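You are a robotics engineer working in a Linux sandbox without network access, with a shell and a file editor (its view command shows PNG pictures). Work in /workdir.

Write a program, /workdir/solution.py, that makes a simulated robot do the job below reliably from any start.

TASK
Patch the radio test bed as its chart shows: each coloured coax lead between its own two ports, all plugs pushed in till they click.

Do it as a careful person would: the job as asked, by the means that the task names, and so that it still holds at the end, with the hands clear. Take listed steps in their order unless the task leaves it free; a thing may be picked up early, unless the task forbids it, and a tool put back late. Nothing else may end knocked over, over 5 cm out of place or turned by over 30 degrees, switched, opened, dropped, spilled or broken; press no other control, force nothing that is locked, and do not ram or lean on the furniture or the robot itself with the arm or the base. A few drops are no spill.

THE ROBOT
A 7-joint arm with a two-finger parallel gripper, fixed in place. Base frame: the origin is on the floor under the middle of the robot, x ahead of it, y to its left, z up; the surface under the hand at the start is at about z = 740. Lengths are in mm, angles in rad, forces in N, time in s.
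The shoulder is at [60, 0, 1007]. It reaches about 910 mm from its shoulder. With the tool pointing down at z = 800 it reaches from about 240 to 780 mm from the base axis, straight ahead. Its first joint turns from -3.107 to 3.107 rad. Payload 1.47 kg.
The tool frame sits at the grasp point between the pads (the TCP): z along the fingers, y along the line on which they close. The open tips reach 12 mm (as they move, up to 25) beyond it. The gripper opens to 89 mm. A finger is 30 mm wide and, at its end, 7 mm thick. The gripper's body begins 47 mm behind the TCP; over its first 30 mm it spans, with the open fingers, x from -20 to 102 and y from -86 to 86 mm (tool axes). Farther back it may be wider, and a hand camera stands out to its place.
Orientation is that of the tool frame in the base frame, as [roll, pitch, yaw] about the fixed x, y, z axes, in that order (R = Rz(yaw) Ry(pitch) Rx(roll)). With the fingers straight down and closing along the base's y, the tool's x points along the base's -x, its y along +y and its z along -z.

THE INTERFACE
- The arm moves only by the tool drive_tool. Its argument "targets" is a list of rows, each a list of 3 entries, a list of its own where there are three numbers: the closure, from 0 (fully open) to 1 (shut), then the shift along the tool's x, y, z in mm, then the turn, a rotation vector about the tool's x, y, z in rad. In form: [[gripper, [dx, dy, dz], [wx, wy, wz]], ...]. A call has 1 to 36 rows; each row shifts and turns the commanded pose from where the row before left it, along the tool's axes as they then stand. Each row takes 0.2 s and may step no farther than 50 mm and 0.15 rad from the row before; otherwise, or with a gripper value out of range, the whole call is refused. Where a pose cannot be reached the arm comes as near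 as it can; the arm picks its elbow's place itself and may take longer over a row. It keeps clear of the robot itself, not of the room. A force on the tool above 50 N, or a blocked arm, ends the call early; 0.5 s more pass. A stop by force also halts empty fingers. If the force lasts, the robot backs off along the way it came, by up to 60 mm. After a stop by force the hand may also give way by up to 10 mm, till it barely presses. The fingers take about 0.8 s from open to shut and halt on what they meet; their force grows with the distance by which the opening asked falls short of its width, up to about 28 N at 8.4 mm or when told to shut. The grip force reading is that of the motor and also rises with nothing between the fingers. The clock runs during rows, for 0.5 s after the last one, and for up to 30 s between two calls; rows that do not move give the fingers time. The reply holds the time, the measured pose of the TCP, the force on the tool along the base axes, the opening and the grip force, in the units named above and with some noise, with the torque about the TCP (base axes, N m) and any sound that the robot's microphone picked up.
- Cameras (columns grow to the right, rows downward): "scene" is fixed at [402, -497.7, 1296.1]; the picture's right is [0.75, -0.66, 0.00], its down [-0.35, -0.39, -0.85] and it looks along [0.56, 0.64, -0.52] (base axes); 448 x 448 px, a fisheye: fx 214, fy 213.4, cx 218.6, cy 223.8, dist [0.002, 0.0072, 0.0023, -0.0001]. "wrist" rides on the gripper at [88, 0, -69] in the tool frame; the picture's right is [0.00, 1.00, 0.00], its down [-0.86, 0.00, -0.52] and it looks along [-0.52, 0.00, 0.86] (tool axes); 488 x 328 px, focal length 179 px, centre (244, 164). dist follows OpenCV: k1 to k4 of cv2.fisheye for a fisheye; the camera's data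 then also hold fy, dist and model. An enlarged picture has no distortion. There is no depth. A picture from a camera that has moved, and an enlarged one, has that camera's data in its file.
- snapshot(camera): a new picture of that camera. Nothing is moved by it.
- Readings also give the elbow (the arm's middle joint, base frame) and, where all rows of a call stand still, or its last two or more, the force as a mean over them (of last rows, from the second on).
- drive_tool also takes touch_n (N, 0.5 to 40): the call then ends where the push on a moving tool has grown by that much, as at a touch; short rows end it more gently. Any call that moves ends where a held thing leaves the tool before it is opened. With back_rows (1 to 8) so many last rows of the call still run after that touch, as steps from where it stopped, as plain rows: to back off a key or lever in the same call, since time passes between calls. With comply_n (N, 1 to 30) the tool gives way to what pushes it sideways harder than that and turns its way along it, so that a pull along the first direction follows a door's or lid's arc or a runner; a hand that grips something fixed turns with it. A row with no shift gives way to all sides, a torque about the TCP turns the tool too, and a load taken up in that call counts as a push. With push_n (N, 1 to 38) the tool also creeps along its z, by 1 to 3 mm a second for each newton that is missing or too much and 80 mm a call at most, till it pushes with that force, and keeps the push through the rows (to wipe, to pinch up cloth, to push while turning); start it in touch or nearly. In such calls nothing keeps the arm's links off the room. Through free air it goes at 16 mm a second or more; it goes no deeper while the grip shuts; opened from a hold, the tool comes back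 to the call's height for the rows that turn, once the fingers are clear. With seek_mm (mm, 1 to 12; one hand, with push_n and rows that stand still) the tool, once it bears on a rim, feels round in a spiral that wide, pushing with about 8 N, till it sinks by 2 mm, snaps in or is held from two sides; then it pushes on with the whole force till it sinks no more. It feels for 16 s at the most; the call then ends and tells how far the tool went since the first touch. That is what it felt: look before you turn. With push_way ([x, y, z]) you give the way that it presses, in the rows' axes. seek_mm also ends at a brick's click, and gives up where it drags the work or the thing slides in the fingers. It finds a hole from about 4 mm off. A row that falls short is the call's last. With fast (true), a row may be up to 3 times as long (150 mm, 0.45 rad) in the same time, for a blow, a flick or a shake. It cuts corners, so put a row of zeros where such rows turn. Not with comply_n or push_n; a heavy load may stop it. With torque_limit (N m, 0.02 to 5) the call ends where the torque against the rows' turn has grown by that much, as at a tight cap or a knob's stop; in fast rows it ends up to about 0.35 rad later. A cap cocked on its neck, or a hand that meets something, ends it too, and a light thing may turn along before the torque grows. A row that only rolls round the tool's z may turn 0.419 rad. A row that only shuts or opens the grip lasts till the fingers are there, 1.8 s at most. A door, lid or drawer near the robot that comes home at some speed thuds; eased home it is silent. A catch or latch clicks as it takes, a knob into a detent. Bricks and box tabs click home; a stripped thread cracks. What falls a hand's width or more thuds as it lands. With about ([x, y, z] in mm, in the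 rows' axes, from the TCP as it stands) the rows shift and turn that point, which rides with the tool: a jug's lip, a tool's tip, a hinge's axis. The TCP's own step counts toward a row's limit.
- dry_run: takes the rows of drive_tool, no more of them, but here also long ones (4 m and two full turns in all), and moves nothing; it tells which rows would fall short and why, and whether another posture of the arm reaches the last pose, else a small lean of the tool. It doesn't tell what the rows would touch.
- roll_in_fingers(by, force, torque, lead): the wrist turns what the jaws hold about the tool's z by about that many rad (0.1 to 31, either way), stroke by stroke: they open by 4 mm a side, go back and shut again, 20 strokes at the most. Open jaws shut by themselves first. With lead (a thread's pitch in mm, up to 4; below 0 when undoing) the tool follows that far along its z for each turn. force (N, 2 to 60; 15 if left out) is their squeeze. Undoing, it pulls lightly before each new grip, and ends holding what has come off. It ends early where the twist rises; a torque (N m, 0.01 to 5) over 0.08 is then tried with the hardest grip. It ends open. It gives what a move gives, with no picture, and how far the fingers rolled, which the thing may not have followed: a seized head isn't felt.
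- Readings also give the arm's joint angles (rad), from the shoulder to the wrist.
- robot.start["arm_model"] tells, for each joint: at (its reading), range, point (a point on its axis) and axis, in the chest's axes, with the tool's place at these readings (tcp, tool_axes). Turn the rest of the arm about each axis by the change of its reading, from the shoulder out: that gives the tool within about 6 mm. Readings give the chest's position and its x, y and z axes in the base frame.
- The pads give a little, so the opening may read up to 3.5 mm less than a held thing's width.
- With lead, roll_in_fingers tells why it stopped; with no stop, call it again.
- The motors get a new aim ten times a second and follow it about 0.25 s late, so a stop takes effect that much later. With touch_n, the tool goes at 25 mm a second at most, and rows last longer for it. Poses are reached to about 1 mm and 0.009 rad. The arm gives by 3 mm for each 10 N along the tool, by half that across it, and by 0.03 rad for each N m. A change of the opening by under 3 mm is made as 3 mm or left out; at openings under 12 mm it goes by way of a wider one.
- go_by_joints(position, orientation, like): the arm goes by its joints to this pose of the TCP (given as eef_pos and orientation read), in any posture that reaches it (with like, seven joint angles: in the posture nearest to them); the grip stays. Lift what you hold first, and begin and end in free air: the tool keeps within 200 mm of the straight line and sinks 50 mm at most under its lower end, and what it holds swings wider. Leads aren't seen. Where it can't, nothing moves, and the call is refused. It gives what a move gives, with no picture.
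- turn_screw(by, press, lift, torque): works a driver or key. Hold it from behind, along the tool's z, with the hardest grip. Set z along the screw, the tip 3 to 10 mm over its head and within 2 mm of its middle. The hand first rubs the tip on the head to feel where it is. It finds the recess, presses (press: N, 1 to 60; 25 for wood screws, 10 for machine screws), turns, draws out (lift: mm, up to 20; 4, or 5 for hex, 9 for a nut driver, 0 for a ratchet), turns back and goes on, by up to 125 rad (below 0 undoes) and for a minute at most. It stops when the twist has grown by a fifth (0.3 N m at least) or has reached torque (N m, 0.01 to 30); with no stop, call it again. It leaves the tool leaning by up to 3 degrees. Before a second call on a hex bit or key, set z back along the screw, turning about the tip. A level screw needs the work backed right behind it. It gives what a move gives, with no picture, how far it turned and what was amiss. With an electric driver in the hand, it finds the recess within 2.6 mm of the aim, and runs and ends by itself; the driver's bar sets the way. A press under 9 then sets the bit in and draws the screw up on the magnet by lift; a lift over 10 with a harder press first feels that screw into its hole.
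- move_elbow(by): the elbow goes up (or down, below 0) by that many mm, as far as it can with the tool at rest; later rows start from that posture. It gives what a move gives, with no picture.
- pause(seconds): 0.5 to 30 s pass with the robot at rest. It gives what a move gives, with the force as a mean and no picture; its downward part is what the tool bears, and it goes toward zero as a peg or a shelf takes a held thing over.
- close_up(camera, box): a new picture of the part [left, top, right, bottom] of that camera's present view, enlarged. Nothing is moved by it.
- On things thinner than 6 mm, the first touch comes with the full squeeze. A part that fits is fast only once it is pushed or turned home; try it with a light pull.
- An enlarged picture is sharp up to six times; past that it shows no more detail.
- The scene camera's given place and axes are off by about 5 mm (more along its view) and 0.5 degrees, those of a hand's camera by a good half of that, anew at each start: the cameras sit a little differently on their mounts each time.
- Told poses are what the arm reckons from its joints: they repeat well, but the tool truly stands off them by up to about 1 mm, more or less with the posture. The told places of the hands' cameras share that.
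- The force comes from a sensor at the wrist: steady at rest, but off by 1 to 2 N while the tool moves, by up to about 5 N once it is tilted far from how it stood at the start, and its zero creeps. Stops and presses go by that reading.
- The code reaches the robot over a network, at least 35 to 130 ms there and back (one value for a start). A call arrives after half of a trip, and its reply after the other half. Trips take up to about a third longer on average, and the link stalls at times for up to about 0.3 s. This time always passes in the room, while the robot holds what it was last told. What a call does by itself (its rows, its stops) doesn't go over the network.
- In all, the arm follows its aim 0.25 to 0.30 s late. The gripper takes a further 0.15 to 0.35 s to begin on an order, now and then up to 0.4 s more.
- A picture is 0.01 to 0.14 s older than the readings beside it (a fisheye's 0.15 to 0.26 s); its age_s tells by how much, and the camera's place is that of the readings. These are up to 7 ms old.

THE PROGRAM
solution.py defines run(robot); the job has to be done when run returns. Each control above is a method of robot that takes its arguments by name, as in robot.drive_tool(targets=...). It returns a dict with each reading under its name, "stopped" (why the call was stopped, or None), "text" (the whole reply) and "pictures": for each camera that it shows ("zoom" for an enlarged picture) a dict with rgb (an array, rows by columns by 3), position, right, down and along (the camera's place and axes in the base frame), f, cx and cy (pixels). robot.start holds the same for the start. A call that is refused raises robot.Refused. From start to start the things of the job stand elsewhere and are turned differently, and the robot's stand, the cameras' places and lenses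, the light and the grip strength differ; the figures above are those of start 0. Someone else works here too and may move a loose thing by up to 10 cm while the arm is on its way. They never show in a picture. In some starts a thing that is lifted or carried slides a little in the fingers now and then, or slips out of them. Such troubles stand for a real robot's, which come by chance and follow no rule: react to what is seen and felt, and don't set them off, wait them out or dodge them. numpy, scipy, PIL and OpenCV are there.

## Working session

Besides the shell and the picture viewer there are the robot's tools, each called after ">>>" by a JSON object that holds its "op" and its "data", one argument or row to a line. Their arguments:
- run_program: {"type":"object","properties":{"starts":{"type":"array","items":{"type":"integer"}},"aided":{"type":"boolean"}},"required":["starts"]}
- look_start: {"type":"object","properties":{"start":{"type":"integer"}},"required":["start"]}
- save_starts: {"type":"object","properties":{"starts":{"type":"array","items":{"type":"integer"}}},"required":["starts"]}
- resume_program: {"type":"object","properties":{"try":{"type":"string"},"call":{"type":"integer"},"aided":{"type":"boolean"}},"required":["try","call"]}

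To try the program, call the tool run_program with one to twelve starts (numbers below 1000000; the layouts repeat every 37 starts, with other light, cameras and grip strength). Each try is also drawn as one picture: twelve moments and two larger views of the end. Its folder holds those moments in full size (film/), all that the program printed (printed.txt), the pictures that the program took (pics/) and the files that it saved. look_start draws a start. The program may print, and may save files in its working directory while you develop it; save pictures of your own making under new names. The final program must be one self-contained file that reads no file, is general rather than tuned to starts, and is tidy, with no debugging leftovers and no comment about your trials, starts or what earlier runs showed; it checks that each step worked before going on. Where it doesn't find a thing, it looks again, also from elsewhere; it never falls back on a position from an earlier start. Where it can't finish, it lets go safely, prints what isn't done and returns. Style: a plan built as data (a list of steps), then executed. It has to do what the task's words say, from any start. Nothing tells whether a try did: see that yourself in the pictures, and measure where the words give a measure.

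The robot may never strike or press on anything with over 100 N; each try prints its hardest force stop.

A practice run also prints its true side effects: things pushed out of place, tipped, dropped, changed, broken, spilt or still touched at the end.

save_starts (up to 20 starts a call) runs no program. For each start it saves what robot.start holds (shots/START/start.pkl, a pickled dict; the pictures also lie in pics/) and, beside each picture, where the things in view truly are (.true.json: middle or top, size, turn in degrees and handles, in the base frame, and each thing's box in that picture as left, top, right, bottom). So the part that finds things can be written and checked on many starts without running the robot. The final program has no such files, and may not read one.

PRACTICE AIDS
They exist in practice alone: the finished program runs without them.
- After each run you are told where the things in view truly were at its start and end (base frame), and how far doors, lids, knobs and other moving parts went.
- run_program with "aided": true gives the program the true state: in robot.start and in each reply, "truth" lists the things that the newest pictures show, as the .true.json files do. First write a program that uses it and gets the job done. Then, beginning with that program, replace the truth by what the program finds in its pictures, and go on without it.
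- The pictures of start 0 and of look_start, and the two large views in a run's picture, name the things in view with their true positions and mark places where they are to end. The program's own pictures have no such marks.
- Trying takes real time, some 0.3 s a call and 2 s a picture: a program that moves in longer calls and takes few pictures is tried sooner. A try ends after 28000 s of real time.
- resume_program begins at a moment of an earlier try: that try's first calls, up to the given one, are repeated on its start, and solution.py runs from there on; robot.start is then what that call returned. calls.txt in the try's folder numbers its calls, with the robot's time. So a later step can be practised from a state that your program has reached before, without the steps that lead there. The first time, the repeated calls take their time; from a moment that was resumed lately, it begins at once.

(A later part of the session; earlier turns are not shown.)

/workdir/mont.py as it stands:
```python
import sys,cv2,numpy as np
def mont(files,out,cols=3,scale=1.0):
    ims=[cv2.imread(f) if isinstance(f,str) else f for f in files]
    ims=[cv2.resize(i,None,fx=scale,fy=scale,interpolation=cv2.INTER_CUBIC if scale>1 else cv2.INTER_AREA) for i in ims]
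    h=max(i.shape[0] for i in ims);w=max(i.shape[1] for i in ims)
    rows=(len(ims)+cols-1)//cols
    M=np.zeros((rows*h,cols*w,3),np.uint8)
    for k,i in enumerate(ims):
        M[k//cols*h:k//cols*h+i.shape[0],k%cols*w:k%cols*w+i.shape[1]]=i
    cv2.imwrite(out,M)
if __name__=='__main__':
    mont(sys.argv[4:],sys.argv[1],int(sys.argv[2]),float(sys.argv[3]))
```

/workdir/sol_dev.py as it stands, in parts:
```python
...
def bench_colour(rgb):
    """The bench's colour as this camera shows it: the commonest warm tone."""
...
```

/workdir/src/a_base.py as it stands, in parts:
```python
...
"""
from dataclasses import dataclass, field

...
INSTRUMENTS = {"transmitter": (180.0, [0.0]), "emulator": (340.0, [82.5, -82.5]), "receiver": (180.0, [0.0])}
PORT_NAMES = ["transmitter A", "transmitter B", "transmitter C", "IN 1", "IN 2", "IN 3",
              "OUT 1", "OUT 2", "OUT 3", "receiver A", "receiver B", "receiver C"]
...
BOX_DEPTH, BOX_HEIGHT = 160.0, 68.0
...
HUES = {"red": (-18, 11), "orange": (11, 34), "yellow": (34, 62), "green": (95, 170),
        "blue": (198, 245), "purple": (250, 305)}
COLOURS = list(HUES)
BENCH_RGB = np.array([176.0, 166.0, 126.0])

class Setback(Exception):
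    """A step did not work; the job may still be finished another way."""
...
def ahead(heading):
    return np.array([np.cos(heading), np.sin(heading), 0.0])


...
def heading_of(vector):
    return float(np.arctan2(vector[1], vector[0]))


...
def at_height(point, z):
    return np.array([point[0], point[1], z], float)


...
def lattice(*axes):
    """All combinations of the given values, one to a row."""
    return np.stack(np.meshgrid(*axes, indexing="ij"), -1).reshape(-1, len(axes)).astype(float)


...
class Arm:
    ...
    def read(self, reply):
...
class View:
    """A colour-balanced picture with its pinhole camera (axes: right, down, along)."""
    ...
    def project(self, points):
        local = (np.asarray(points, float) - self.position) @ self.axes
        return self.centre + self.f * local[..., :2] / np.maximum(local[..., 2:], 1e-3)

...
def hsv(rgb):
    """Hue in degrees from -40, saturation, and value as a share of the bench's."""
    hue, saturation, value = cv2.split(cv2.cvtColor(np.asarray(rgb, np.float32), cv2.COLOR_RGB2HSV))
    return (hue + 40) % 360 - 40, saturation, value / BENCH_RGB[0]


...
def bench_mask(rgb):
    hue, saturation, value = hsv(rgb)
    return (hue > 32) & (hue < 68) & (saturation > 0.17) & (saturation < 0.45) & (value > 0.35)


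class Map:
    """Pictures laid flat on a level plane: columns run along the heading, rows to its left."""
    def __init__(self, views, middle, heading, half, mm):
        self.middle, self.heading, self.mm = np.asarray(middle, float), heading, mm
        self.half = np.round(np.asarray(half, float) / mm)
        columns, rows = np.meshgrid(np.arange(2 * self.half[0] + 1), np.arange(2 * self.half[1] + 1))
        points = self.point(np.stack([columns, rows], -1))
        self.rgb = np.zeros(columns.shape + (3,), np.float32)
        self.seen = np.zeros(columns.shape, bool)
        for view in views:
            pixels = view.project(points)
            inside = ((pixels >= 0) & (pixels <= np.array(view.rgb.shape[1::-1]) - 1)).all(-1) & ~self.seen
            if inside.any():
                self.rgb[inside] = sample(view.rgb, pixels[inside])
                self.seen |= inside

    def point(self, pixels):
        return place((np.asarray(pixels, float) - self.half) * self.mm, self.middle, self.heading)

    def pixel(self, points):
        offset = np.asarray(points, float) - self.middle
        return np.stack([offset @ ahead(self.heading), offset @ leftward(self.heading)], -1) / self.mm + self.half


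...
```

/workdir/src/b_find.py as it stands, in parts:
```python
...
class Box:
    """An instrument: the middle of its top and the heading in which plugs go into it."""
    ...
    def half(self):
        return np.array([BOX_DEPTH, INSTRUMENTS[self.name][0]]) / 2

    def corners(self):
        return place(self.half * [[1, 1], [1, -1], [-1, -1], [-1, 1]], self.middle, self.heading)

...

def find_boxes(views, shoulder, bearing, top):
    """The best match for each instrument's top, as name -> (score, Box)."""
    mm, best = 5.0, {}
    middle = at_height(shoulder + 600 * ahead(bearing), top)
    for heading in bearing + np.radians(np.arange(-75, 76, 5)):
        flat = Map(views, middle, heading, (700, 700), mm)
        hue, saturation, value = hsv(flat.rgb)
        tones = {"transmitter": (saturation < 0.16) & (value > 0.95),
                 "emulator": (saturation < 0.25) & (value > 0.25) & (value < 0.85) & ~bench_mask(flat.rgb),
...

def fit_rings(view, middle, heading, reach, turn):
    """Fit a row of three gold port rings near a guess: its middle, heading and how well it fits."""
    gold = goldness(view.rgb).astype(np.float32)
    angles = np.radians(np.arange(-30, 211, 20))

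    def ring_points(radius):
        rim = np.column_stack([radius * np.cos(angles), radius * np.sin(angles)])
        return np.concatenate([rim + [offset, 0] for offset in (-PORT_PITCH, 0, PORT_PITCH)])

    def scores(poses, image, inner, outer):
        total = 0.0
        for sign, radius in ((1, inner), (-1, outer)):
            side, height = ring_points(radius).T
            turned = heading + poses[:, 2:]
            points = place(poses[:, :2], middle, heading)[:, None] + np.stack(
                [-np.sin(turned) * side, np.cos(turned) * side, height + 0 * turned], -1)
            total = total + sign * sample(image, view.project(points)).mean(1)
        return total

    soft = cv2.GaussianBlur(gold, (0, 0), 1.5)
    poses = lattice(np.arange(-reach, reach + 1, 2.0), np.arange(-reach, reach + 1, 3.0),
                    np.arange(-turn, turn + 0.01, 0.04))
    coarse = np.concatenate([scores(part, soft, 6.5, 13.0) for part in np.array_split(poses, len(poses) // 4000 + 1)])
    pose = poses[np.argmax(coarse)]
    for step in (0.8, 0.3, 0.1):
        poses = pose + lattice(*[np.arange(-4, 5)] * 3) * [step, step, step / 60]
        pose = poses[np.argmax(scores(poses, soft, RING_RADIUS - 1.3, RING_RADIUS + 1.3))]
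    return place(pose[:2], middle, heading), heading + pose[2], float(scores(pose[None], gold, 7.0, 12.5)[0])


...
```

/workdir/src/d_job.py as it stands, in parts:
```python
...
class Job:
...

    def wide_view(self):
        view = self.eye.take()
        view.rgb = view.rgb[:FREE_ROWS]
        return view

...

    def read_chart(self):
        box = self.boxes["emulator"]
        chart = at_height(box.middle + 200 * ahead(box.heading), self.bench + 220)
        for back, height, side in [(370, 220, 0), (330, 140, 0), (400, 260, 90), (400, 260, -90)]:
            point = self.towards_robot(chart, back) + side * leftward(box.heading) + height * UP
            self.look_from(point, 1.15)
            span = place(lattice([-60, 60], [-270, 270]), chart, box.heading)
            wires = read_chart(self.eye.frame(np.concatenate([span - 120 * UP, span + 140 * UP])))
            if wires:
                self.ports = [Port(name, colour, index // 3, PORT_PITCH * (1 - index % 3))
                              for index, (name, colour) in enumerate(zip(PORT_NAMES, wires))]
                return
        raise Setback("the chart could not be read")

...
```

>>> {"op": "run_program", "data": {
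  "starts": [1,2,6,7,8,21,23]
}}

```text
start 1: the program ran to its end; ended at 49 s after 42 calls; force stops 0; side effects: none; picture: runs/009_start1/film.png
truly, at the start (base frame, mm): red coax lead middle [225.0, 544.0, 743.0]; red coax plug middle [152.0, 705.0, 746.0], turned -4.0 degrees; red coax plug middle [387.0, 470.0, 746.0], turned -86.0 degrees; yellow coax lead middle [176.0, 409.0, 743.0]; yellow coax plug middle [89.0, 556.0, 746.0], turned 1.0 degrees; yellow coax plug middle [345.0, 345.0, 746.0], turned -80.0 degrees; blue coax lead middle [148.0, 515.0, 743.0]; blue coax plug middle [88.0, 683.0, 746.0], turned -9.0 degrees; blue coax plug middle [300.0, 428.0, 746.0], turned -91.0 degrees; green coax lead middle [671.0, 203.0, 743.0]; green coax plug middle [543.0, 326.0, 746.0], turned 18.0 degrees; green coax plug middle [848.0, 195.0, 746.0], turned -64.0 degrees; orange coax lead middle [452.0, 139.0, 743.0]; orange coax plug middle [384.0, 303.0, 746.0], turned -7.0 degrees; orange coax plug middle [610.0, 59.0, 746.0], turned -88.0 degrees; purple coax lead middle [361.0, 182.0, 744.0]
truly, at the end (base frame, mm): red coax lead middle [225.0, 544.0, 743.0]; red coax plug middle [152.0, 705.0, 746.0], turned -4.0 degrees; red coax plug middle [387.0, 470.0, 746.0], turned -86.0 degrees; yellow coax lead middle [176.0, 409.0, 743.0]; yellow coax plug middle [89.0, 556.0, 746.0], turned 1.0 degrees; yellow coax plug middle [345.0, 345.0, 746.0], turned -80.0 degrees; blue coax lead middle [148.0, 515.0, 743.0]; blue coax plug middle [88.0, 683.0, 746.0], turned -9.0 degrees; blue coax plug middle [300.0, 428.0, 746.0], turned -91.0 degrees; green coax lead middle [671.0, 203.0, 743.0]; green coax plug middle [543.0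, 326.0, 746.0], turned 18.0 degrees; green coax plug middle [848.0, 195.0, 746.0], turned -64.0 degrees; orange coax lead middle [452.0, 139.0, 743.0]; orange coax plug middle [384.0, 303.0, 746.0], turned -7.0 degrees; orange coax plug middle [610.0, 59.0, 746.0], turned -88.0 degrees; purple coax lead middle [361.0, 182.0, 744.0]
Traceback (most recent call last):
  File "solution.py", line 697, in run
    _run(robot)
    ~~~~^^^^^^^
  File "solution.py", line 658, in run
    for n in INSTRUMENTS: job.measure_ports(n)
                          ~~~~~~~~~~~~~~~~~^^^
  File "solution.py", line 606, in measure_ports
    raise Setback(f"the {name} is not where it was seen")
<run_path>.Setback: the receiver is not where it was seen

start 2: the program ran to its end; ended at 35 s after 29 calls; force stops 0; side effects: none; picture: runs/009_start2/film.png
truly, at the start (base frame, mm): red coax lead middle [397.0, 285.0, 743.0]; red coax plug middle [443.0, 122.0, 746.0], turned -128.0 degrees; yellow coax lead middle [247.0, 269.0, 743.0]; yellow coax plug middle [289.0, 97.0, 746.0], turned -138.0 degrees; blue coax lead middle [406.0, 317.0, 745.0]; blue coax plug middle [472.0, 147.0, 746.0], turned -135.0 degrees; green coax lead middle [301.0, -104.0, 745.0]; green coax plug middle [347.0, 62.0, 746.0], turned -46.0 degrees; green coax plug middle [394.0, -247.0, 747.0], turned -114.0 degrees; orange coax lead middle [380.0, -279.0, 743.0]; orange coax plug middle [437.0, -111.0, 746.0], turned -47.0 degrees; orange coax plug middle [447.0, -443.0, 746.0], turned -129.0 degrees; purple coax lead middle [320.0, -184.0, 743.0]; purple coax plug middle [387.0, -20.0, 746.0], turned -48.0 degrees; purple coax plug middle [384.0, -343.0, 747.0], turned -125.0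 degrees; channel emulator middle [600.0, 55.0, 774.0], turned -85.0 degrees
truly, at the end (base frame, mm): red coax lead middle [397.0, 285.0, 743.0]; red coax plug middle [443.0, 122.0, 746.0], turned -128.0 degrees; yellow coax lead middle [247.0, 269.0, 743.0]; blue coax lead middle [406.0, 317.0, 745.0]; blue coax plug middle [472.0, 147.0, 746.0], turned -135.0 degrees; green coax lead middle [301.0, -104.0, 745.0]; green coax plug middle [394.0, -247.0, 747.0], turned -114.0 degrees; orange coax lead middle [380.0, -279.0, 743.0]; orange coax plug middle [437.0, -111.0, 746.0], turned -47.0 degrees; orange coax plug middle [447.0, -443.0, 746.0], turned -129.0 degrees; purple coax lead middle [320.0, -184.0, 743.0]; purple coax plug middle [387.0, -20.0, 746.0], turned -48.0 degrees; purple coax plug middle [384.0, -343.0, 747.0], turned -125.0 degrees; receiver middle [613.0, -235.0, 774.0], turned -88.0 degrees; patch chart middle [828.0, -53.0, 895.0], turned -83.0 degrees; channel emulator middle [600.0, 55.0, 774.0], turned -85.0 degrees
Traceback (most recent call last):
  File "solution.py", line 697, in run
    _run(robot)
    ~~~~^^^^^^^
  File "solution.py", line 658, in run
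    for n in INSTRUMENTS: job.measure_ports(n)
                          ~~~~~~~~~~~~~~~~~^^^
  File "solution.py", line 610, in measure_ports
    rows.append(self.measure_row(name, guess, box.heading))
                ~~~~~~~~~~~~~~~~^^^^^^^^^^^^^^^^^^^^^^^^^^
  File "solution.py", line 632, in measure_row
    raise Setback(f"the ports of the {name} were not found")
<run_path>.Setback: the ports of the transmitter were not found

start 6: the program ran to its end; ended at 12 s after 8 calls; force stops 0; side effects: none; picture: runs/009_start6/film.png
truly, at the start (base frame, mm): red coax lead middle [288.0, 464.0, 744.0]; red coax plug middle [239.0, 631.0, 746.0], turned -15.0 degrees; red coax plug middle [441.0, 373.0, 746.0], turned -96.0 degrees; yellow coax lead middle [203.0, 362.0, 743.0]; yellow coax plug middle [108.0, 512.0, 746.0], turned 4.0 degrees; yellow coax plug middle [373.0, 311.0, 746.0], turned -78.0 degrees; blue coax lead middle [231.0, 552.0, 743.0]; blue coax plug middle [160.0, 712.0, 746.0], turned -4.0 degrees; blue coax plug middle [392.0, 484.0, 746.0], turned -85.0 degrees; green coax lead middle [579.0, 191.0, 743.0]; green coax plug middle [506.0, 352.0, 746.0], turned -4.0 degrees; green coax plug middle [740.0, 117.0, 746.0], turned -86.0 degrees; orange coax lead middle [482.0, 100.0, 743.0]; orange coax plug middle [414.0, 263.0, 746.0], turned -6.0 degrees; orange coax plug middle [641.0, 22.0, 746.0], turned -88.0 degrees; purple coax lead middle [617.0, 149.0, 745.0]
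truly, at the end (base frame, mm): red coax lead middle [288.0, 464.0, 744.0]; red coax plug middle [239.0, 631.0, 746.0], turned -15.0 degrees; red coax plug middle [441.0, 373.0, 746.0], turned -96.0 degrees; yellow coax lead middle [203.0, 362.0, 743.0]; yellow coax plug middle [108.0, 512.0, 746.0], turned 4.0 degrees; yellow coax plug middle [373.0, 311.0, 746.0], turned -78.0 degrees; blue coax lead middle [231.0, 552.0, 743.0]; blue coax plug middle [160.0, 712.0, 746.0], turned -4.0 degrees; blue coax plug middle [392.0, 484.0, 746.0], turned -85.0 degrees; green coax lead middle [579.0, 191.0, 743.0]; green coax plug middle [506.0, 352.0, 746.0], turned -4.0 degrees; green coax plug middle [740.0, 117.0, 746.0], turned -86.0 degrees; orange coax lead middle [482.0, 100.0, 743.0]; orange coax plug middle [414.0, 263.0, 746.0], turned -6.0 degrees; orange coax plug middle [641.0, 22.0, 746.0], turned -88.0 degrees; purple coax lead middle [617.0, 149.0, 745.0]
 call last):
  File "solution.py", line 697, in run
    _run(robot)
    ~~~~^^^^^^^
  File "solution.py", line 653, in run
    job.find_instruments(); note(job.boxes)
    ~~~~~~~~~~~~~~~~~~~~^^
  File "solution.py", line 548, in find_instruments
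    self.go(pos, rot)
    ~~~~~~~^^^^^^^^^^
  File "solution.py", line 519, in go
    self.arm.travel(pos, rot, self.clear_height)
    ~~~~~~~~~~~~~~~^^^^^^^^^^^^^^^^^^^^^^^^^^^^^
  File "solution.py", line 179, in travel
    raise Setback(f"the arm did not get to its place ({self.stopped})")
<run_path>.Setback: the arm did not get to its place (None)

start 7: the program ran to its end; ended at 64 s after 55 calls; force stops 0; side effects: none; picture: runs/009_start7/film.png
truly, at the start (base frame, mm): red coax lead middle [155.0, 473.0, 743.0]; red coax plug middle [81.0, 634.0, 746.0], turned -4.0 degrees; red coax plug middle [316.0, 400.0, 746.0], turned -86.0 degrees; yellow coax lead middle [109.0, 339.0, 743.0]; yellow coax plug middle [4.0, 482.0, 746.0], turned 8.0 degrees; yellow coax plug middle [282.0, 300.0, 746.0], turned -74.0 degrees; blue coax lead middle [81.0, 437.0, 743.0]; blue coax plug middle [11.0, 599.0, 746.0], turned -5.0 degrees; blue coax plug middle [241.0, 360.0, 746.0], turned -87.0 degrees; green coax lead middle [473.0, 155.0, 743.0]; green coax plug middle [400.0, 316.0, 746.0], turned -4.0 degrees; green coax plug middle [634.0, 81.0, 746.0], turned -86.0 degrees; orange coax lead middle [394.0, 82.0, 743.0]; orange coax plug middle [326.0, 245.0, 746.0], turned -6.0 degrees; orange coax plug middle [554.0, 4.0, 746.0], turned -88.0 degrees; purple coax lead middle [438.0, 119.0, 743.0]
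truly, at the end (base frame, mm): red coax lead middle [155.0, 473.0, 743.0]; red coax plug middle [81.0, 634.0, 746.0], turned -4.0 degrees; red coax plug middle [316.0, 400.0, 746.0], turned -86.0 degrees; yellow coax lead middle [109.0, 339.0, 743.0]; yellow coax plug middle [4.0, 482.0, 746.0], turned 8.0 degrees; yellow coax plug middle [282.0, 300.0, 746.0], turned -74.0 degrees; blue coax lead middle [81.0, 437.0, 743.0]; blue coax plug middle [11.0, 599.0, 746.0], turned -5.0 degrees; blue coax plug middle [241.0, 360.0, 746.0], turned -87.0 degrees; green coax lead middle [473.0, 155.0, 743.0]; green coax plug middle [400.0, 316.0, 746.0], turned -4.0 degrees; green coax plug middle [634.0, 81.0, 746.0], turned -86.0 degrees; orange coax lead middle [394.0, 82.0, 743.0]; orange coax plug middle [326.0, 245.0, 746.0], turned -6.0 degrees; orange coax plug middle [554.0, 4.0, 746.0], turned -88.0 degrees; purple coax lead middle [438.0, 119.0, 743.0]
Traceback (most recent call last):
  File "solution.py", line 697, in run
    _run(robot)
    ~~~~^^^^^^^
  File "solution.py", line 660, in run
    job.read_chart(); note([p.colour for p in job.ports])
    ~~~~~~~~~~~~~~^^
  File "solution.py", line 646, in read_chart
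    raise Setback("the chart could not be read")
<run_path>.Setback: the chart could not be read

start 8: the program ran to its end; ended at 28 s after 20 calls; force stops 0; side effects: none; picture: runs/009_start8/film.png
truly, at the start (base frame, mm): red coax lead middle [404.0, 127.0, 745.0]; red coax plug middle [484.0, 284.0, 746.0], turned -54.0 degrees; red coax plug middle [454.0, -39.0, 746.0], turned -131.0 degrees; yellow coax lead middle [400.0, 223.0, 743.0]; yellow coax plug middle [472.0, 386.0, 746.0], turned -51.0 degrees; yellow coax plug middle [453.0, 54.0, 746.0], turned -136.0 degrees; blue coax lead middle [313.0, 149.0, 743.0]; blue coax plug middle [374.0, 315.0, 746.0], turned -49.0 degrees; blue coax plug middle [376.0, -17.0, 746.0], turned -131.0 degrees; green coax lead middle [448.0, -367.0, 743.0]; green coax plug middle [499.0, -197.0, 746.0], turned -45.0 degrees; green coax plug middle [520.0, -529.0, 746.0], turned -127.0 degrees; orange coax lead middle [266.0, -234.0, 743.0]; orange coax plug middle [377.0, -94.0, 746.0], turned -65.0 degrees; orange coax plug middle [272.0, -411.0, 746.0], turned -148.0 degrees; purple coax lead middle [246.0, -288.0, 744.0]
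truly, at the end (base frame, mm): red coax lead middle [404.0, 127.0, 745.0]; red coax plug middle [484.0, 284.0, 746.0], turned -54.0 degrees; red coax plug middle [454.0, -39.0, 746.0], turned -131.0 degrees; yellow coax lead middle [400.0, 223.0, 743.0]; yellow coax plug middle [472.0, 386.0, 746.0], turned -51.0 degrees; yellow coax plug middle [453.0, 54.0, 746.0], turned -136.0 degrees; blue coax lead middle [313.0, 149.0, 743.0]; blue coax plug middle [374.0, 315.0, 746.0], turned -49.0 degrees; blue coax plug middle [376.0, -17.0, 746.0], turned -131.0 degrees; green coax lead middle [448.0, -367.0, 743.0]; green coax plug middle [499.0, -197.0, 746.0], turned -45.0 degrees; orange coax lead middle [266.0, -234.0, 743.0]; orange coax plug middle [377.0, -94.0, 746.0], turned -65.0 degrees; orange coax plug middle [272.0, -411.0, 746.0], turned -148.0 degrees; purple coax lead middle [246.0, -288.0, 744.0]; purple coax plug middle [355.0, -428.0, 746.0], turned -117.0 degrees
Traceback (most recent call last):
  File "solution.py", line 697, in run
    _run(robot)
    ~~~~^^^^^^^
  File "solution.py", line 658, in run
    for n in INSTRUMENTS: job.measure_ports(n)
                          ~~~~~~~~~~~~~~~~~^^^
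  File "solution.py", line 606, in measure_ports
    raise Setback(f"the {name} is not where it was seen")
<run_path>.Setback: the transmitter is not where it was seen

start 21: the program ran to its end; ended at 26 s after 20 calls; force stops 0; side effects: none; picture: runs/009_start21/film.png
truly, at the start (base frame, mm): red coax lead middle [279.0, 564.0, 743.0]; red coax plug middle [258.0, 740.0, 746.0], turned -22.0 degrees; red coax plug middle [411.0, 445.0, 746.0], turned -104.0 degrees; yellow coax lead middle [229.0, 309.0, 743.0]; yellow coax plug middle [147.0, 470.0, 746.0], turned 0.0 degrees; yellow coax plug middle [390.0, 219.0, 747.0], turned -98.0 degrees; blue coax lead middle [261.0, 438.0, 743.0]; blue coax plug middle [187.0, 599.0, 746.0], turned -4.0 degrees; blue coax plug middle [422.0, 364.0, 746.0], turned -86.0 degrees; green coax lead middle [468.0, 149.0, 745.0]; green coax plug middle [348.0, 281.0, 747.0], turned 12.0 degrees; green coax plug middle [646.0, 115.0, 746.0], turned -77.0 degrees; orange coax lead middle [544.0, 84.0, 743.0]; orange coax plug middle [470.0, 245.0, 746.0], turned -4.0 degrees; orange coax plug middle [705.0, 11.0, 746.0], turned -86.0 degrees; purple coax lead middle [725.0, 155.0, 743.0]
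truly, at the end (base frame, mm): red coax lead middle [279.0, 564.0, 743.0]; red coax plug middle [258.0, 740.0, 746.0], turned -22.0 degrees; red coax plug middle [411.0, 445.0, 746.0], turned -104.0 degrees; yellow coax lead middle [229.0, 309.0, 743.0]; yellow coax plug middle [147.0, 470.0, 746.0], turned 0.0 degrees; yellow coax plug middle [390.0, 219.0, 747.0], turned -98.0 degrees; blue coax lead middle [261.0, 438.0, 743.0]; blue coax plug middle [187.0, 599.0, 746.0], turned -4.0 degrees; blue coax plug middle [422.0, 364.0, 746.0], turned -86.0 degrees; green coax lead middle [468.0, 149.0, 745.0]; green coax plug middle [348.0, 281.0, 747.0], turned 12.0 degrees; green coax plug middle [646.0, 115.0, 746.0], turned -77.0 degrees; orange coax lead middle [544.0, 84.0, 743.0]; orange coax plug middle [470.0, 245.0, 746.0], turned -4.0 degrees; orange coax plug middle [705.0, 11.0, 746.0], turned -86.0 degrees; purple coax lead middle [725.0, 155.0, 743.0]
Traceback (most recent call last):
  File "solution.py", line 697, in run
    _run(robot)
    ~~~~^^^^^^^
  File "solution.py", line 658, in run
    for n in INSTRUMENTS: job.measure_ports(n)
                          ~~~~~~~~~~~~~~~~~^^^
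  File "solution.py", line 606, in measure_ports
    raise Setback(f"the {name} is not where it was seen")
<run_path>.Setback: the transmitter is not where it was seen

start 23: the program ran to its end; ended at 13 s after 8 calls; force stops 0; side effects: none; picture: runs/009_start23/film.png
truly, at the start (base frame, mm): red coax lead middle [296.0, 473.0, 743.0]; red coax plug middle [223.0, 634.0, 746.0], turned -4.0 degrees; red coax plug middle [458.0, 400.0, 746.0], turned -86.0 degrees; yellow coax lead middle [238.0, 353.0, 743.0]; yellow coax plug middle [142.0, 502.0, 746.0], turned 4.0 degrees; yellow coax plug middle [409.0, 303.0, 746.0], turned -78.0 degrees; blue coax lead middle [261.0, 438.0, 743.0]; blue coax plug middle [187.0, 599.0, 746.0], turned -4.0 degrees; blue coax plug middle [422.0, 364.0, 746.0], turned -86.0 degrees; green coax lead middle [674.0, 137.0, 743.0]; green coax plug middle [581.0, 288.0, 746.0], turned 3.0 degrees; green coax plug middle [843.0, 85.0, 746.0], turned -79.0 degrees; orange coax lead middle [531.0, 44.0, 743.0]; orange coax plug middle [439.0, 196.0, 746.0], turned 3.0 degrees; orange coax plug middle [700.0, -10.0, 746.0], turned -79.0 degrees; purple coax lead middle [579.0, 119.0, 743.0]
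truly, at the end (base frame, mm): red coax lead middle [296.0, 473.0, 743.0]; red coax plug middle [223.0, 634.0, 746.0], turned -4.0 degrees; red coax plug middle [458.0, 400.0, 746.0], turned -86.0 degrees; yellow coax lead middle [238.0, 353.0, 743.0]; yellow coax plug middle [142.0, 502.0, 746.0], turned 4.0 degrees; yellow coax plug middle [409.0, 303.0, 746.0], turned -78.0 degrees; blue coax lead middle [261.0, 438.0, 743.0]; blue coax plug middle [187.0, 599.0, 746.0], turned -4.0 degrees; blue coax plug middle [422.0, 364.0, 746.0], turned -86.0 degrees; green coax lead middle [674.0, 137.0, 743.0]; green coax plug middle [581.0, 288.0, 746.0], turned 3.0 degrees; green coax plug middle [843.0, 85.0, 746.0], turned -79.0 degrees; orange coax lead middle [531.0, 44.0, 743.0]; orange coax plug middle [439.0, 196.0, 746.0], turned 3.0 degrees; orange coax plug middle [700.0, -10.0, 746.0], turned -79.0 degrees; purple coax lead middle [579.0, 119.0, 743.0]
 call last):
  File "solution.py", line 697, in run
    _run(robot)
    ~~~~^^^^^^^
  File "solution.py", line 653, in run
    job.find_instruments(); note(job.boxes)
    ~~~~~~~~~~~~~~~~~~~~^^
  File "solution.py", line 548, in find_instruments
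    self.go(pos, rot)
    ~~~~~~~^^^^^^^^^^
  File "solution.py", line 519, in go
    self.arm.travel(pos, rot, self.clear_height)
    ~~~~~~~~~~~~~~~^^^^^^^^^^^^^^^^^^^^^^^^^^^^^
  File "solution.py", line 179, in travel
    raise Setback(f"the arm did not get to its place ({self.stopped})")
<run_path>.Setback: the arm did not get to its place (None)
```

```bash
cd /workdir; cat > dv.py <<'E'
import pickle,glob,os,sys,cv2,numpy as np
from mont import mont
def rd(run,start=None):
    return sorted(glob.glob(f'/workdir/runs/{int(run):03d}_start{"*" if start is None else start}'))[0]
def load(run,start=None):
    import sol_dev as S
    d=rd(run,start); D=pickle.load(open(d+'/log.pkl','rb'))
    fs=sorted([f for f in glob.glob(d+'/pics/*.png') if not os.path.basename(f).startswith('000_')],key=lambda f:int(os.path.basename(f).split('_')[0]))
    class L:
        log=D['log']; trace=D['trace']; job=D['job']; dir=d; extra=D.get('extra')
        def __len__(s): return len(D['log'])
        def __getitem__(s,i):
            m=D['log'][i]; v=S.View((cv2.imread(fs[i])[...,::-1]*m['gain']).astype(np.float32),m['position'],m['axes'],m['f'],m['centre']); v.m=m; return v
        def tagged(s,t): return [i for i,m in enumerate(D['log']) if t in m['tag']]
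    assert len(fs)==len(D['log']),(len(fs),len(D['log']))
    return L()
def bgr(rgb,text=None):
    im=np.clip(rgb,0,255).astype(np.uint8)[...,::-1].copy()
    if text is not None: cv2.putText(im,str(text),(3,16),0,.55,(255,0,255),2)
    return im
if __name__=='__main__':
    L=load(sys.argv[1],sys.argv[2]); idx=eval(sys.argv[5]) if len(sys.argv)>5 else range(len(L))
    mont([bgr(L[i].rgb,i) for i in idx],'v/a.png',int(sys.argv[3]),float(sys.argv[4]))
E
cat src/a_base.py src/b_find.py src/d_job.py > sol_dev.py
for s in 1 2 7 8 21; do echo == $s; grep -a '^\[' runs/009_start$s/notes.txt | grep -av "Box\|Trace" | cut -c1-150; done
python3 - <<'E'
from dv import *
for s in (6,23):
    for t in load(9,s).trace: print(t[:5])
ims=[]
for s,idx in ((6,[1,3]),(23,[1]),(8,[1,-1]),(21,[-1]),(1,[-1]),(2,[-1,-2,-6]),(7,[-1,-4])):
    L=load(9,s); ims+=[bgr(L[i].rgb,(s,i)) for i in idx]
mont(ims,'v/a.png',4,.8)
E
```

```text
== 1
[7 t22] bench 742.200 seat [84.66, 0.11, -65.43] [-1.69, 0.07, 5.64]
[12 t32] transmitter [285.54, 673.65, 782.2] 1.138 1.000
[16 t40] emulator [421.62, 535.9, 782.2] 0.703 1.000
[19 t44] emulator [528.0, 409.64, 782.2] 0.703 1.000
[21 t49] real time 30.590
== 2
[5 t19] bench 740.400 seat [85.18, -1.74, -64.15] [-1.18, -2.12, 6.63]
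[10 t32] transmitter [790.17, -231.76, 780.4] -0.242 0.000
[12 t33] transmitter [780.97, -242.24, 780.4] -0.322 0.000
[14 t34] transmitter [771.83, -252.7, 780.4] -0.402 0.000
[14 t34] real time 20.580
== 7
[7 t22] bench 739.500 seat [87.43, 2.59, -67.07] [1.03, 2.54, 4.03]
[12 t34] transmitter [189.54, 605.43, 779.5] 0.751 1.000
[16 t42] emulator [340.31, 461.37, 779.5] 0.695 1.000
[19 t46] emulator [445.96, 334.76, 779.5] 0.695 1.000
[23 t52] receiver [603.38, 194.59, 779.5] 0.729 1.000
[28 t64] real time 39.801
== 8
[5 t19] bench 740.000 seat [85.87, -0.56, -67.81] [-0.17, -0.81, 3.02]
[8 t28] real time 16.929
== 21
[5 t18] bench 740.100 seat [87.06, -2.19, -75.09] [1.3, -2.03, -4.72]
[8 t26] real time 15.340
(0.0, '_init2', [-8.1, 484.4, 1017.4], [1.7, 0.04, 0.01, 1.85, -0.0, 1.25, -1.43], [0.0, 0.0, 0.0])
(2.4, 'run', [3.7, 399.6, 1174.5], [1.66, -0.64, 0.03, 2.23, 0.04, 1.01, -0.03], [0.0, 0.0, -0.4])
(4.4, 'run', [3.6, 399.8, 1174.4], [1.66, -0.64, 0.03, 2.23, 0.04, 1.01, -0.03], [-0.1, 0.0, -0.2])
(7.3, 'travel', [-127.3, 594.4, 1175.0], [1.69, 0.1, 0.2, 1.55, -0.03, 0.94, 0.02], [-0.4, 0.7, -0.2])
(12.3, 'travel', [-211.1, 359.5, 1173.9], [0.56, 1.0, 2.36, 2.04, -1.04, 1.46, 0.73], [0.0, 0.3, -0.3])
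(0.0, '_init2', [72.8, 481.3, 1110.9], [1.51, 0.02, 0.04, 1.6, 0.0, 1.52, -1.6], [0.0, 0.0, 0.0])
(2.6, 'run', [70.4, 402.1, 1174.8], [1.5, -0.65, 0.03, 2.23, 0.03, 1.01, -0.02], [0.5, 0.1, 0.6])
(4.7, 'run', [70.4, 402.2, 1174.7], [1.5, -0.65, 0.03, 2.23, 0.03, 1.01, -0.02], [0.5, 0.1, 0.5])
(8.2, 'travel', [-87.7, 575.1, 1173.5], [1.59, -0.0, 0.24, 1.67, -0.01, 0.93, 0.0], [0.2, 0.3, 0.5])
(12.7, 'travel', [-155.3, 373.2, 1174.6], [2.86, -0.67, -0.51, 2.15, -0.51, 1.08, 0.39], [0.7, -0.2, 0.2])
```

View /workdir/v/a.png

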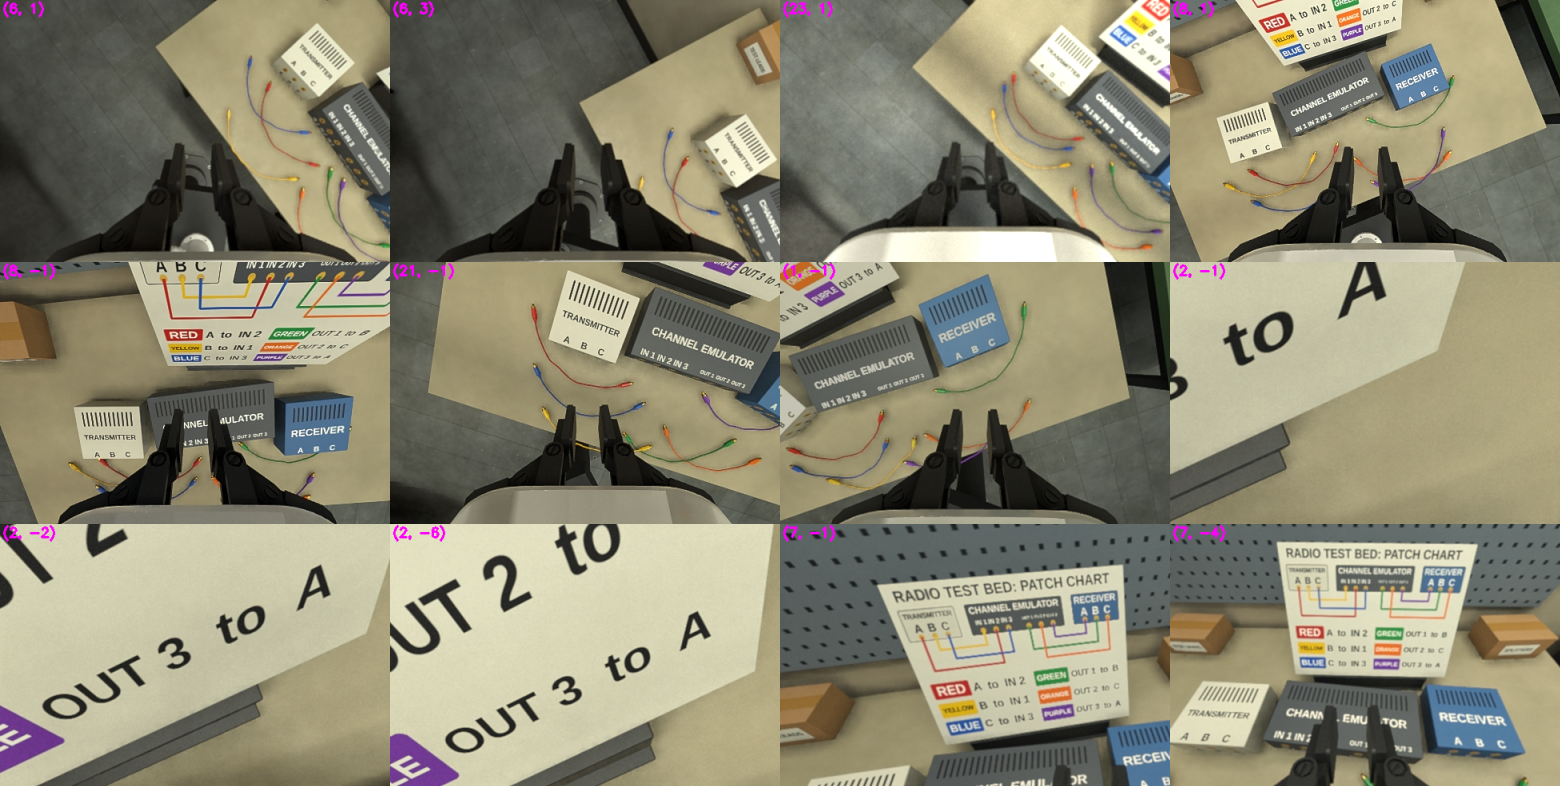

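```bash
cd /workdir; python3 - <<'E'
from dv import *
from sol_dev import *
def st(v,pts):
    raw=v.rgb/v.m['gain']; b=bench_colour(raw[:172]); out=['bench',b.round(),'%.2f'%np.log(b[0]/b[2])]
    for n,(u,w) in pts.items():
        u=int(u/.8); w=int(w/.8); c=np.median(raw[w-4:w+5,u-4:u+5].reshape(-1,3),0)
        q=c/b; out+=[n,'%.2f/%.2f/%.2f'%(c.mean()/b.mean(),np.log(q[0]/q[2]),np.log(q[1]/np.sqrt(q[0]*q[2])))]
    print(*out)
st(load(9,6)[1],dict(t=(315,66),e=(360,122),floor=(100,90),floor2=(20,20)))
st(load(9,23)[1],dict(t=(280,68),e=(335,130),floor=(100,90),floor2=(20,20)))
st(load(9,8)[1],dict(t=(80,143),e=(150,108),r=(248,88),floor=(330,190)))
st(load(9,21)[-1],dict(t=(200,68),e=(300,94),r=(385,125),floor=(20,160)))
st(load(9,1)[-1],dict(e=(60,118),r=(186,76),floor=(370,190)))
st(load(9,7)[-4],dict(t=(50,205),e=(210,200),r=(290,207),chart=(125,100),peg=(30,50)))
for t in load(9,1).trace:
    if t[1] in('follow','move','gauge_bench') and t[2][2]<790: print(t)
E
```

```text
bench [171. 146. 109.] 0.45 t 1.49/-0.19/-0.05 e 1.00/-0.31/-0.08 floor 0.54/-0.24/-0.05 floor2 0.49/-0.26/-0.04
bench [141. 135. 110.] 0.25 t 1.62/-0.19/-0.04 e 0.68/-0.34/-0.07 floor 0.81/-0.25/-0.03 floor2 0.59/-0.25/-0.03
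bench [147. 144. 124.] 0.17 t 1.38/-0.15/-0.04 e 0.64/-0.32/-0.08 r 0.83/-0.92/-0.05 floor 0.71/-0.27/-0.03
bench [177. 168. 144.] 0.21 t 1.46/-0.16/-0.04 e 0.68/-0.31/-0.06 r 0.81/-0.96/-0.02 floor 0.63/-0.22/-0.04
bench [215. 206. 168.] 0.25 e 1.10/-0.25/-0.06 r 0.88/-0.79/-0.05 floor 0.57/-0.26/-0.03
bench [110. 112.  99.] 0.11 t 1.74/-0.16/-0.04 e 0.41/-0.26/-0.08 r 1.04/-0.99/-0.03 chart 1.68/-0.18/-0.04 peg 0.78/-0.38/-0.06
(20.6, 'move', [271.9, 595.1, 767.2], [0.97, 0.82, 0.34, 1.48, -0.32, 0.89, 0.18], [0.0, -0.1, 0.6], 20.7, '', "stopped in row 9: the force on the tool changed by as much as was asked; the commanded pose now lies on the row's line, as far along as the tool got", 7)
```

```bash
cd /workdir; python3 - <<'E'
s=open('src/a_base.py').read()
s=s.replace("BENCH_RGB = np.array([176.0, 166.0, 126.0])","BENCH_RGB = np.array([176.0, 164.0, 138.0])")
s=s.replace("(hue > 32) & (hue < 68) & (saturation > 0.17) & (saturation < 0.45) & (value > 0.35)","(hue > 24) & (hue < 66) & (saturation > 0.13) & (saturation < 0.38) & (value > 0.35)")
s=s.replace('''    def pixel(self, points):''','''    def points(self):
        return self.point(np.stack(np.meshgrid(*map(np.arange, 2 * self.half + 1)), -1))

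    def pixel(self, points):''')
s=s.replace('''        columns, rows = np.meshgrid(np.arange(2 * self.half[0] + 1), np.arange(2 * self.half[1] + 1))
        points = self.point(np.stack([columns, rows], -1))
        self.rgb = np.zeros(columns.shape + (3,), np.float32)
        self.seen = np.zeros(columns.shape, bool)
''','''        points = self.points()
        self.rgb = np.zeros(points.shape, np.float32)
        self.seen = np.zeros(points.shape[:2], bool)
''')
open('src/a_base.py','w').write(s)
s=open('src/b_find.py').read()
a=s.index('def find_boxes'); b=s.index('def fit_rings')
s=s[:a]+'''def find_box(view, name, shoulder, near, within):
    """The best match for an instrument's top that lies between two distances from a point, or None."""
    mm, width, bench = 4.0, INSTRUMENTS[name][0], bench_mask(view.rgb)
    if bench.mean() < 0.05:
        return None
    hue, saturation, value = hsv(view.rgb / np.median(hsv(view.rgb)[2][bench]))
    tone = {"transmitter": (saturation < 0.135) & (value > 1.06),
            "emulator": (saturation < 0.3) & (value > 0.25) & (value < 1.06) & (view.rgb[..., 2] > 0.96 * view.rgb[..., 0]),
            "receiver": (saturation > 0.35) & (hue > 190) & (hue < 235)}[name]
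    masks = replace(view, rgb=np.dstack([tone, bench, np.ones_like(tone)]).astype(np.float32))
    best, best_score = None, 0.45
    for heading in heading_of(near - shoulder) + np.radians(np.arange(-72, 73, 4)):
        flat = Map([masks], near, heading, [within[1] + 240] * 2, mm)

        def total(depth, breadth, forward=0.0):
            size = (int(depth / mm) | 1, int(breadth / mm) | 1)
            sums = cv2.boxFilter(flat.rgb, -1, size, normalize=False, borderType=cv2.BORDER_CONSTANT)
            return np.roll(sums, -int(forward / mm), axis=1) * mm * mm

        inside, front = total(BOX_DEPTH, width), total(60, width, -BOX_DEPTH / 2 - 55)
        border = total(BOX_DEPTH + 40, width + 40) - inside
        score = inside[..., 0] / (BOX_DEPTH * width) - 0.8 * border[..., 0] / (border[..., 2] + 1)
        offset, outward = flat.points() - near, (flat.points() - shoulder)[..., :2]
        distance = np.hypot(offset[..., 0], offset[..., 1])
        score *= (distance >= within[0]) & (distance <= within[1]) & (front[..., 1] > 0.55 * front[..., 2] + 500)
        score *= outward @ ahead(heading)[:2] > 0.55 * np.linalg.norm(outward, axis=-1)
        row, column = np.unravel_index(np.argmax(score), score.shape)
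        if score[row, column] > best_score:
            best, best_score = Box(name, flat.point([column, row]), float(heading)), score[row, column]
    return best


'''+s[b:]
a=s.index('def read_chart')
s=s[:a]+'''def sheet_outline(view):
    """The outline of the largest white sheet in a picture."""
    _, saturation, value = hsv(view.rgb)
    white = (saturation < 0.16) & (value > 0.72 * np.percentile(value, 93))
    white = cv2.morphologyEx(white.astype(np.uint8), cv2.MORPH_OPEN, np.ones((3, 3)))
    outlines, _ = cv2.findContours(white, cv2.RETR_EXTERNAL, cv2.CHAIN_APPROX_SIMPLE)
    if not outlines:
        raise Setback("no chart in view")
    return cv2.convexHull(max(outlines, key=cv2.contourArea))[:, 0]


def read_wires(view):
    """The wire colour at each of the twelve ports in the chart's diagram, left to right, or None.

    Just below the drawn ports a level line crosses twelve wires, each colour twice."""
    hue, saturation, _ = hsv(view.rgb)
    saturation = saturation * cv2.fillConvexPoly(np.zeros(hue.shape, np.uint8), sheet_outline(view), 1)
    columns, votes = np.arange(hue.shape[1]), Counter()
    for slope, row in lattice(np.arange(-0.2, 0.21, 0.02), np.arange(len(hue))):
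        rows = np.clip(np.round(row + slope * (columns - len(columns) / 2)).astype(int), 0, len(hue) - 1)
        runs = np.flatnonzero(np.diff(np.r_[0, saturation[rows, columns] > 0.27, 0])).reshape(-1, 2)
        if len(runs) == len(PORT_NAMES) and np.diff(runs).max() < len(columns) / 35:
            cores = [a + np.argmax(saturation[rows[a:b], columns[a:b]]) for a, b in runs]
            wires = tuple(colour for tint in hue[rows[cores], cores]
                          for colour, (low, high) in HUES.items() if low <= tint < high)
            if all(wires.count(colour) == 2 for colour in COLOURS):
                votes[wires] += 1
    wires, count = (votes.most_common(1) or [(None, 0)])[0]
    return wires if count >= max(6, 0.7 * sum(votes.values())) else None
'''
open('src/b_find.py','w').write(s)
s=open('src/a_base.py').read()
s=s.replace("from dataclasses import dataclass, field","from collections import Counter\nfrom dataclasses import dataclass, field, replace")
open('src/a_base.py','w').write(s)
E
cat src/a_base.py src/b_find.py src/d_job.py > sol_dev.py
cat > t1.py <<'E'
from dv import *
from sol_dev import *
import time
ims=[]; sh=np.array([60,0,1007.])
def rebal(v,ref):
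    v.rgb=(v.rgb/v.m['gain']*BENCH_RGB/bench_colour((ref.rgb/ref.m['gain'])[:172])).astype(np.float32); return v
for s in (1,2,6,7,8,21,23):
    L=load(9,s); T=L.tagged('wide_view')
    for i in [i for i in T if 'measure' in L.log[i]['tag']][-2:]+[i for i in T if 'find_i' in L.log[i]['tag']][-1:]:
        v=rebal(L[i],L[0]); v.rgb=v.rgb[:172]; t=time.time()
        mid=at_height(sh+650*ahead(heading_of(v.position-sh)),808); F=[]
        r=find_box(v,'receiver',sh,mid,(0,650)); 
        e=find_box(v,'emulator',sh,r.middle,(240,420)) if r else find_box(v,'emulator',sh,mid,(0,600))
        tr=find_box(v,'transmitter',sh,e.middle,(240,420)) if e else find_box(v,'transmitter',sh,mid,(0,200))
        im=bgr(v.rgb,(s,i,'%.1f'%(time.time()-t)))
        for bx in (r,e,tr):
            if bx:
                p=v.project(bx.corners()).astype(np.int32); cv2.polylines(im,[p],True,(0,0,255),1); cv2.line(im,p[2],p[3],(0,255,0),2); cv2.putText(im,bx.name[0],p.mean(0).astype(int),0,.6,(255,0,255),2)
        ims.append(im)
mont(ims,'v/a.png',4,.8)
L=load(9,7)
for i in range(-4,0): print(read_wires(rebal(L[i],L[0])))
E
python3 t1.py
```

```text
None
None
('red', 'yellow', 'blue', 'yellow', 'red', 'blue', 'green', 'orange', 'purple', 'purple', 'green', 'orange')
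None
```

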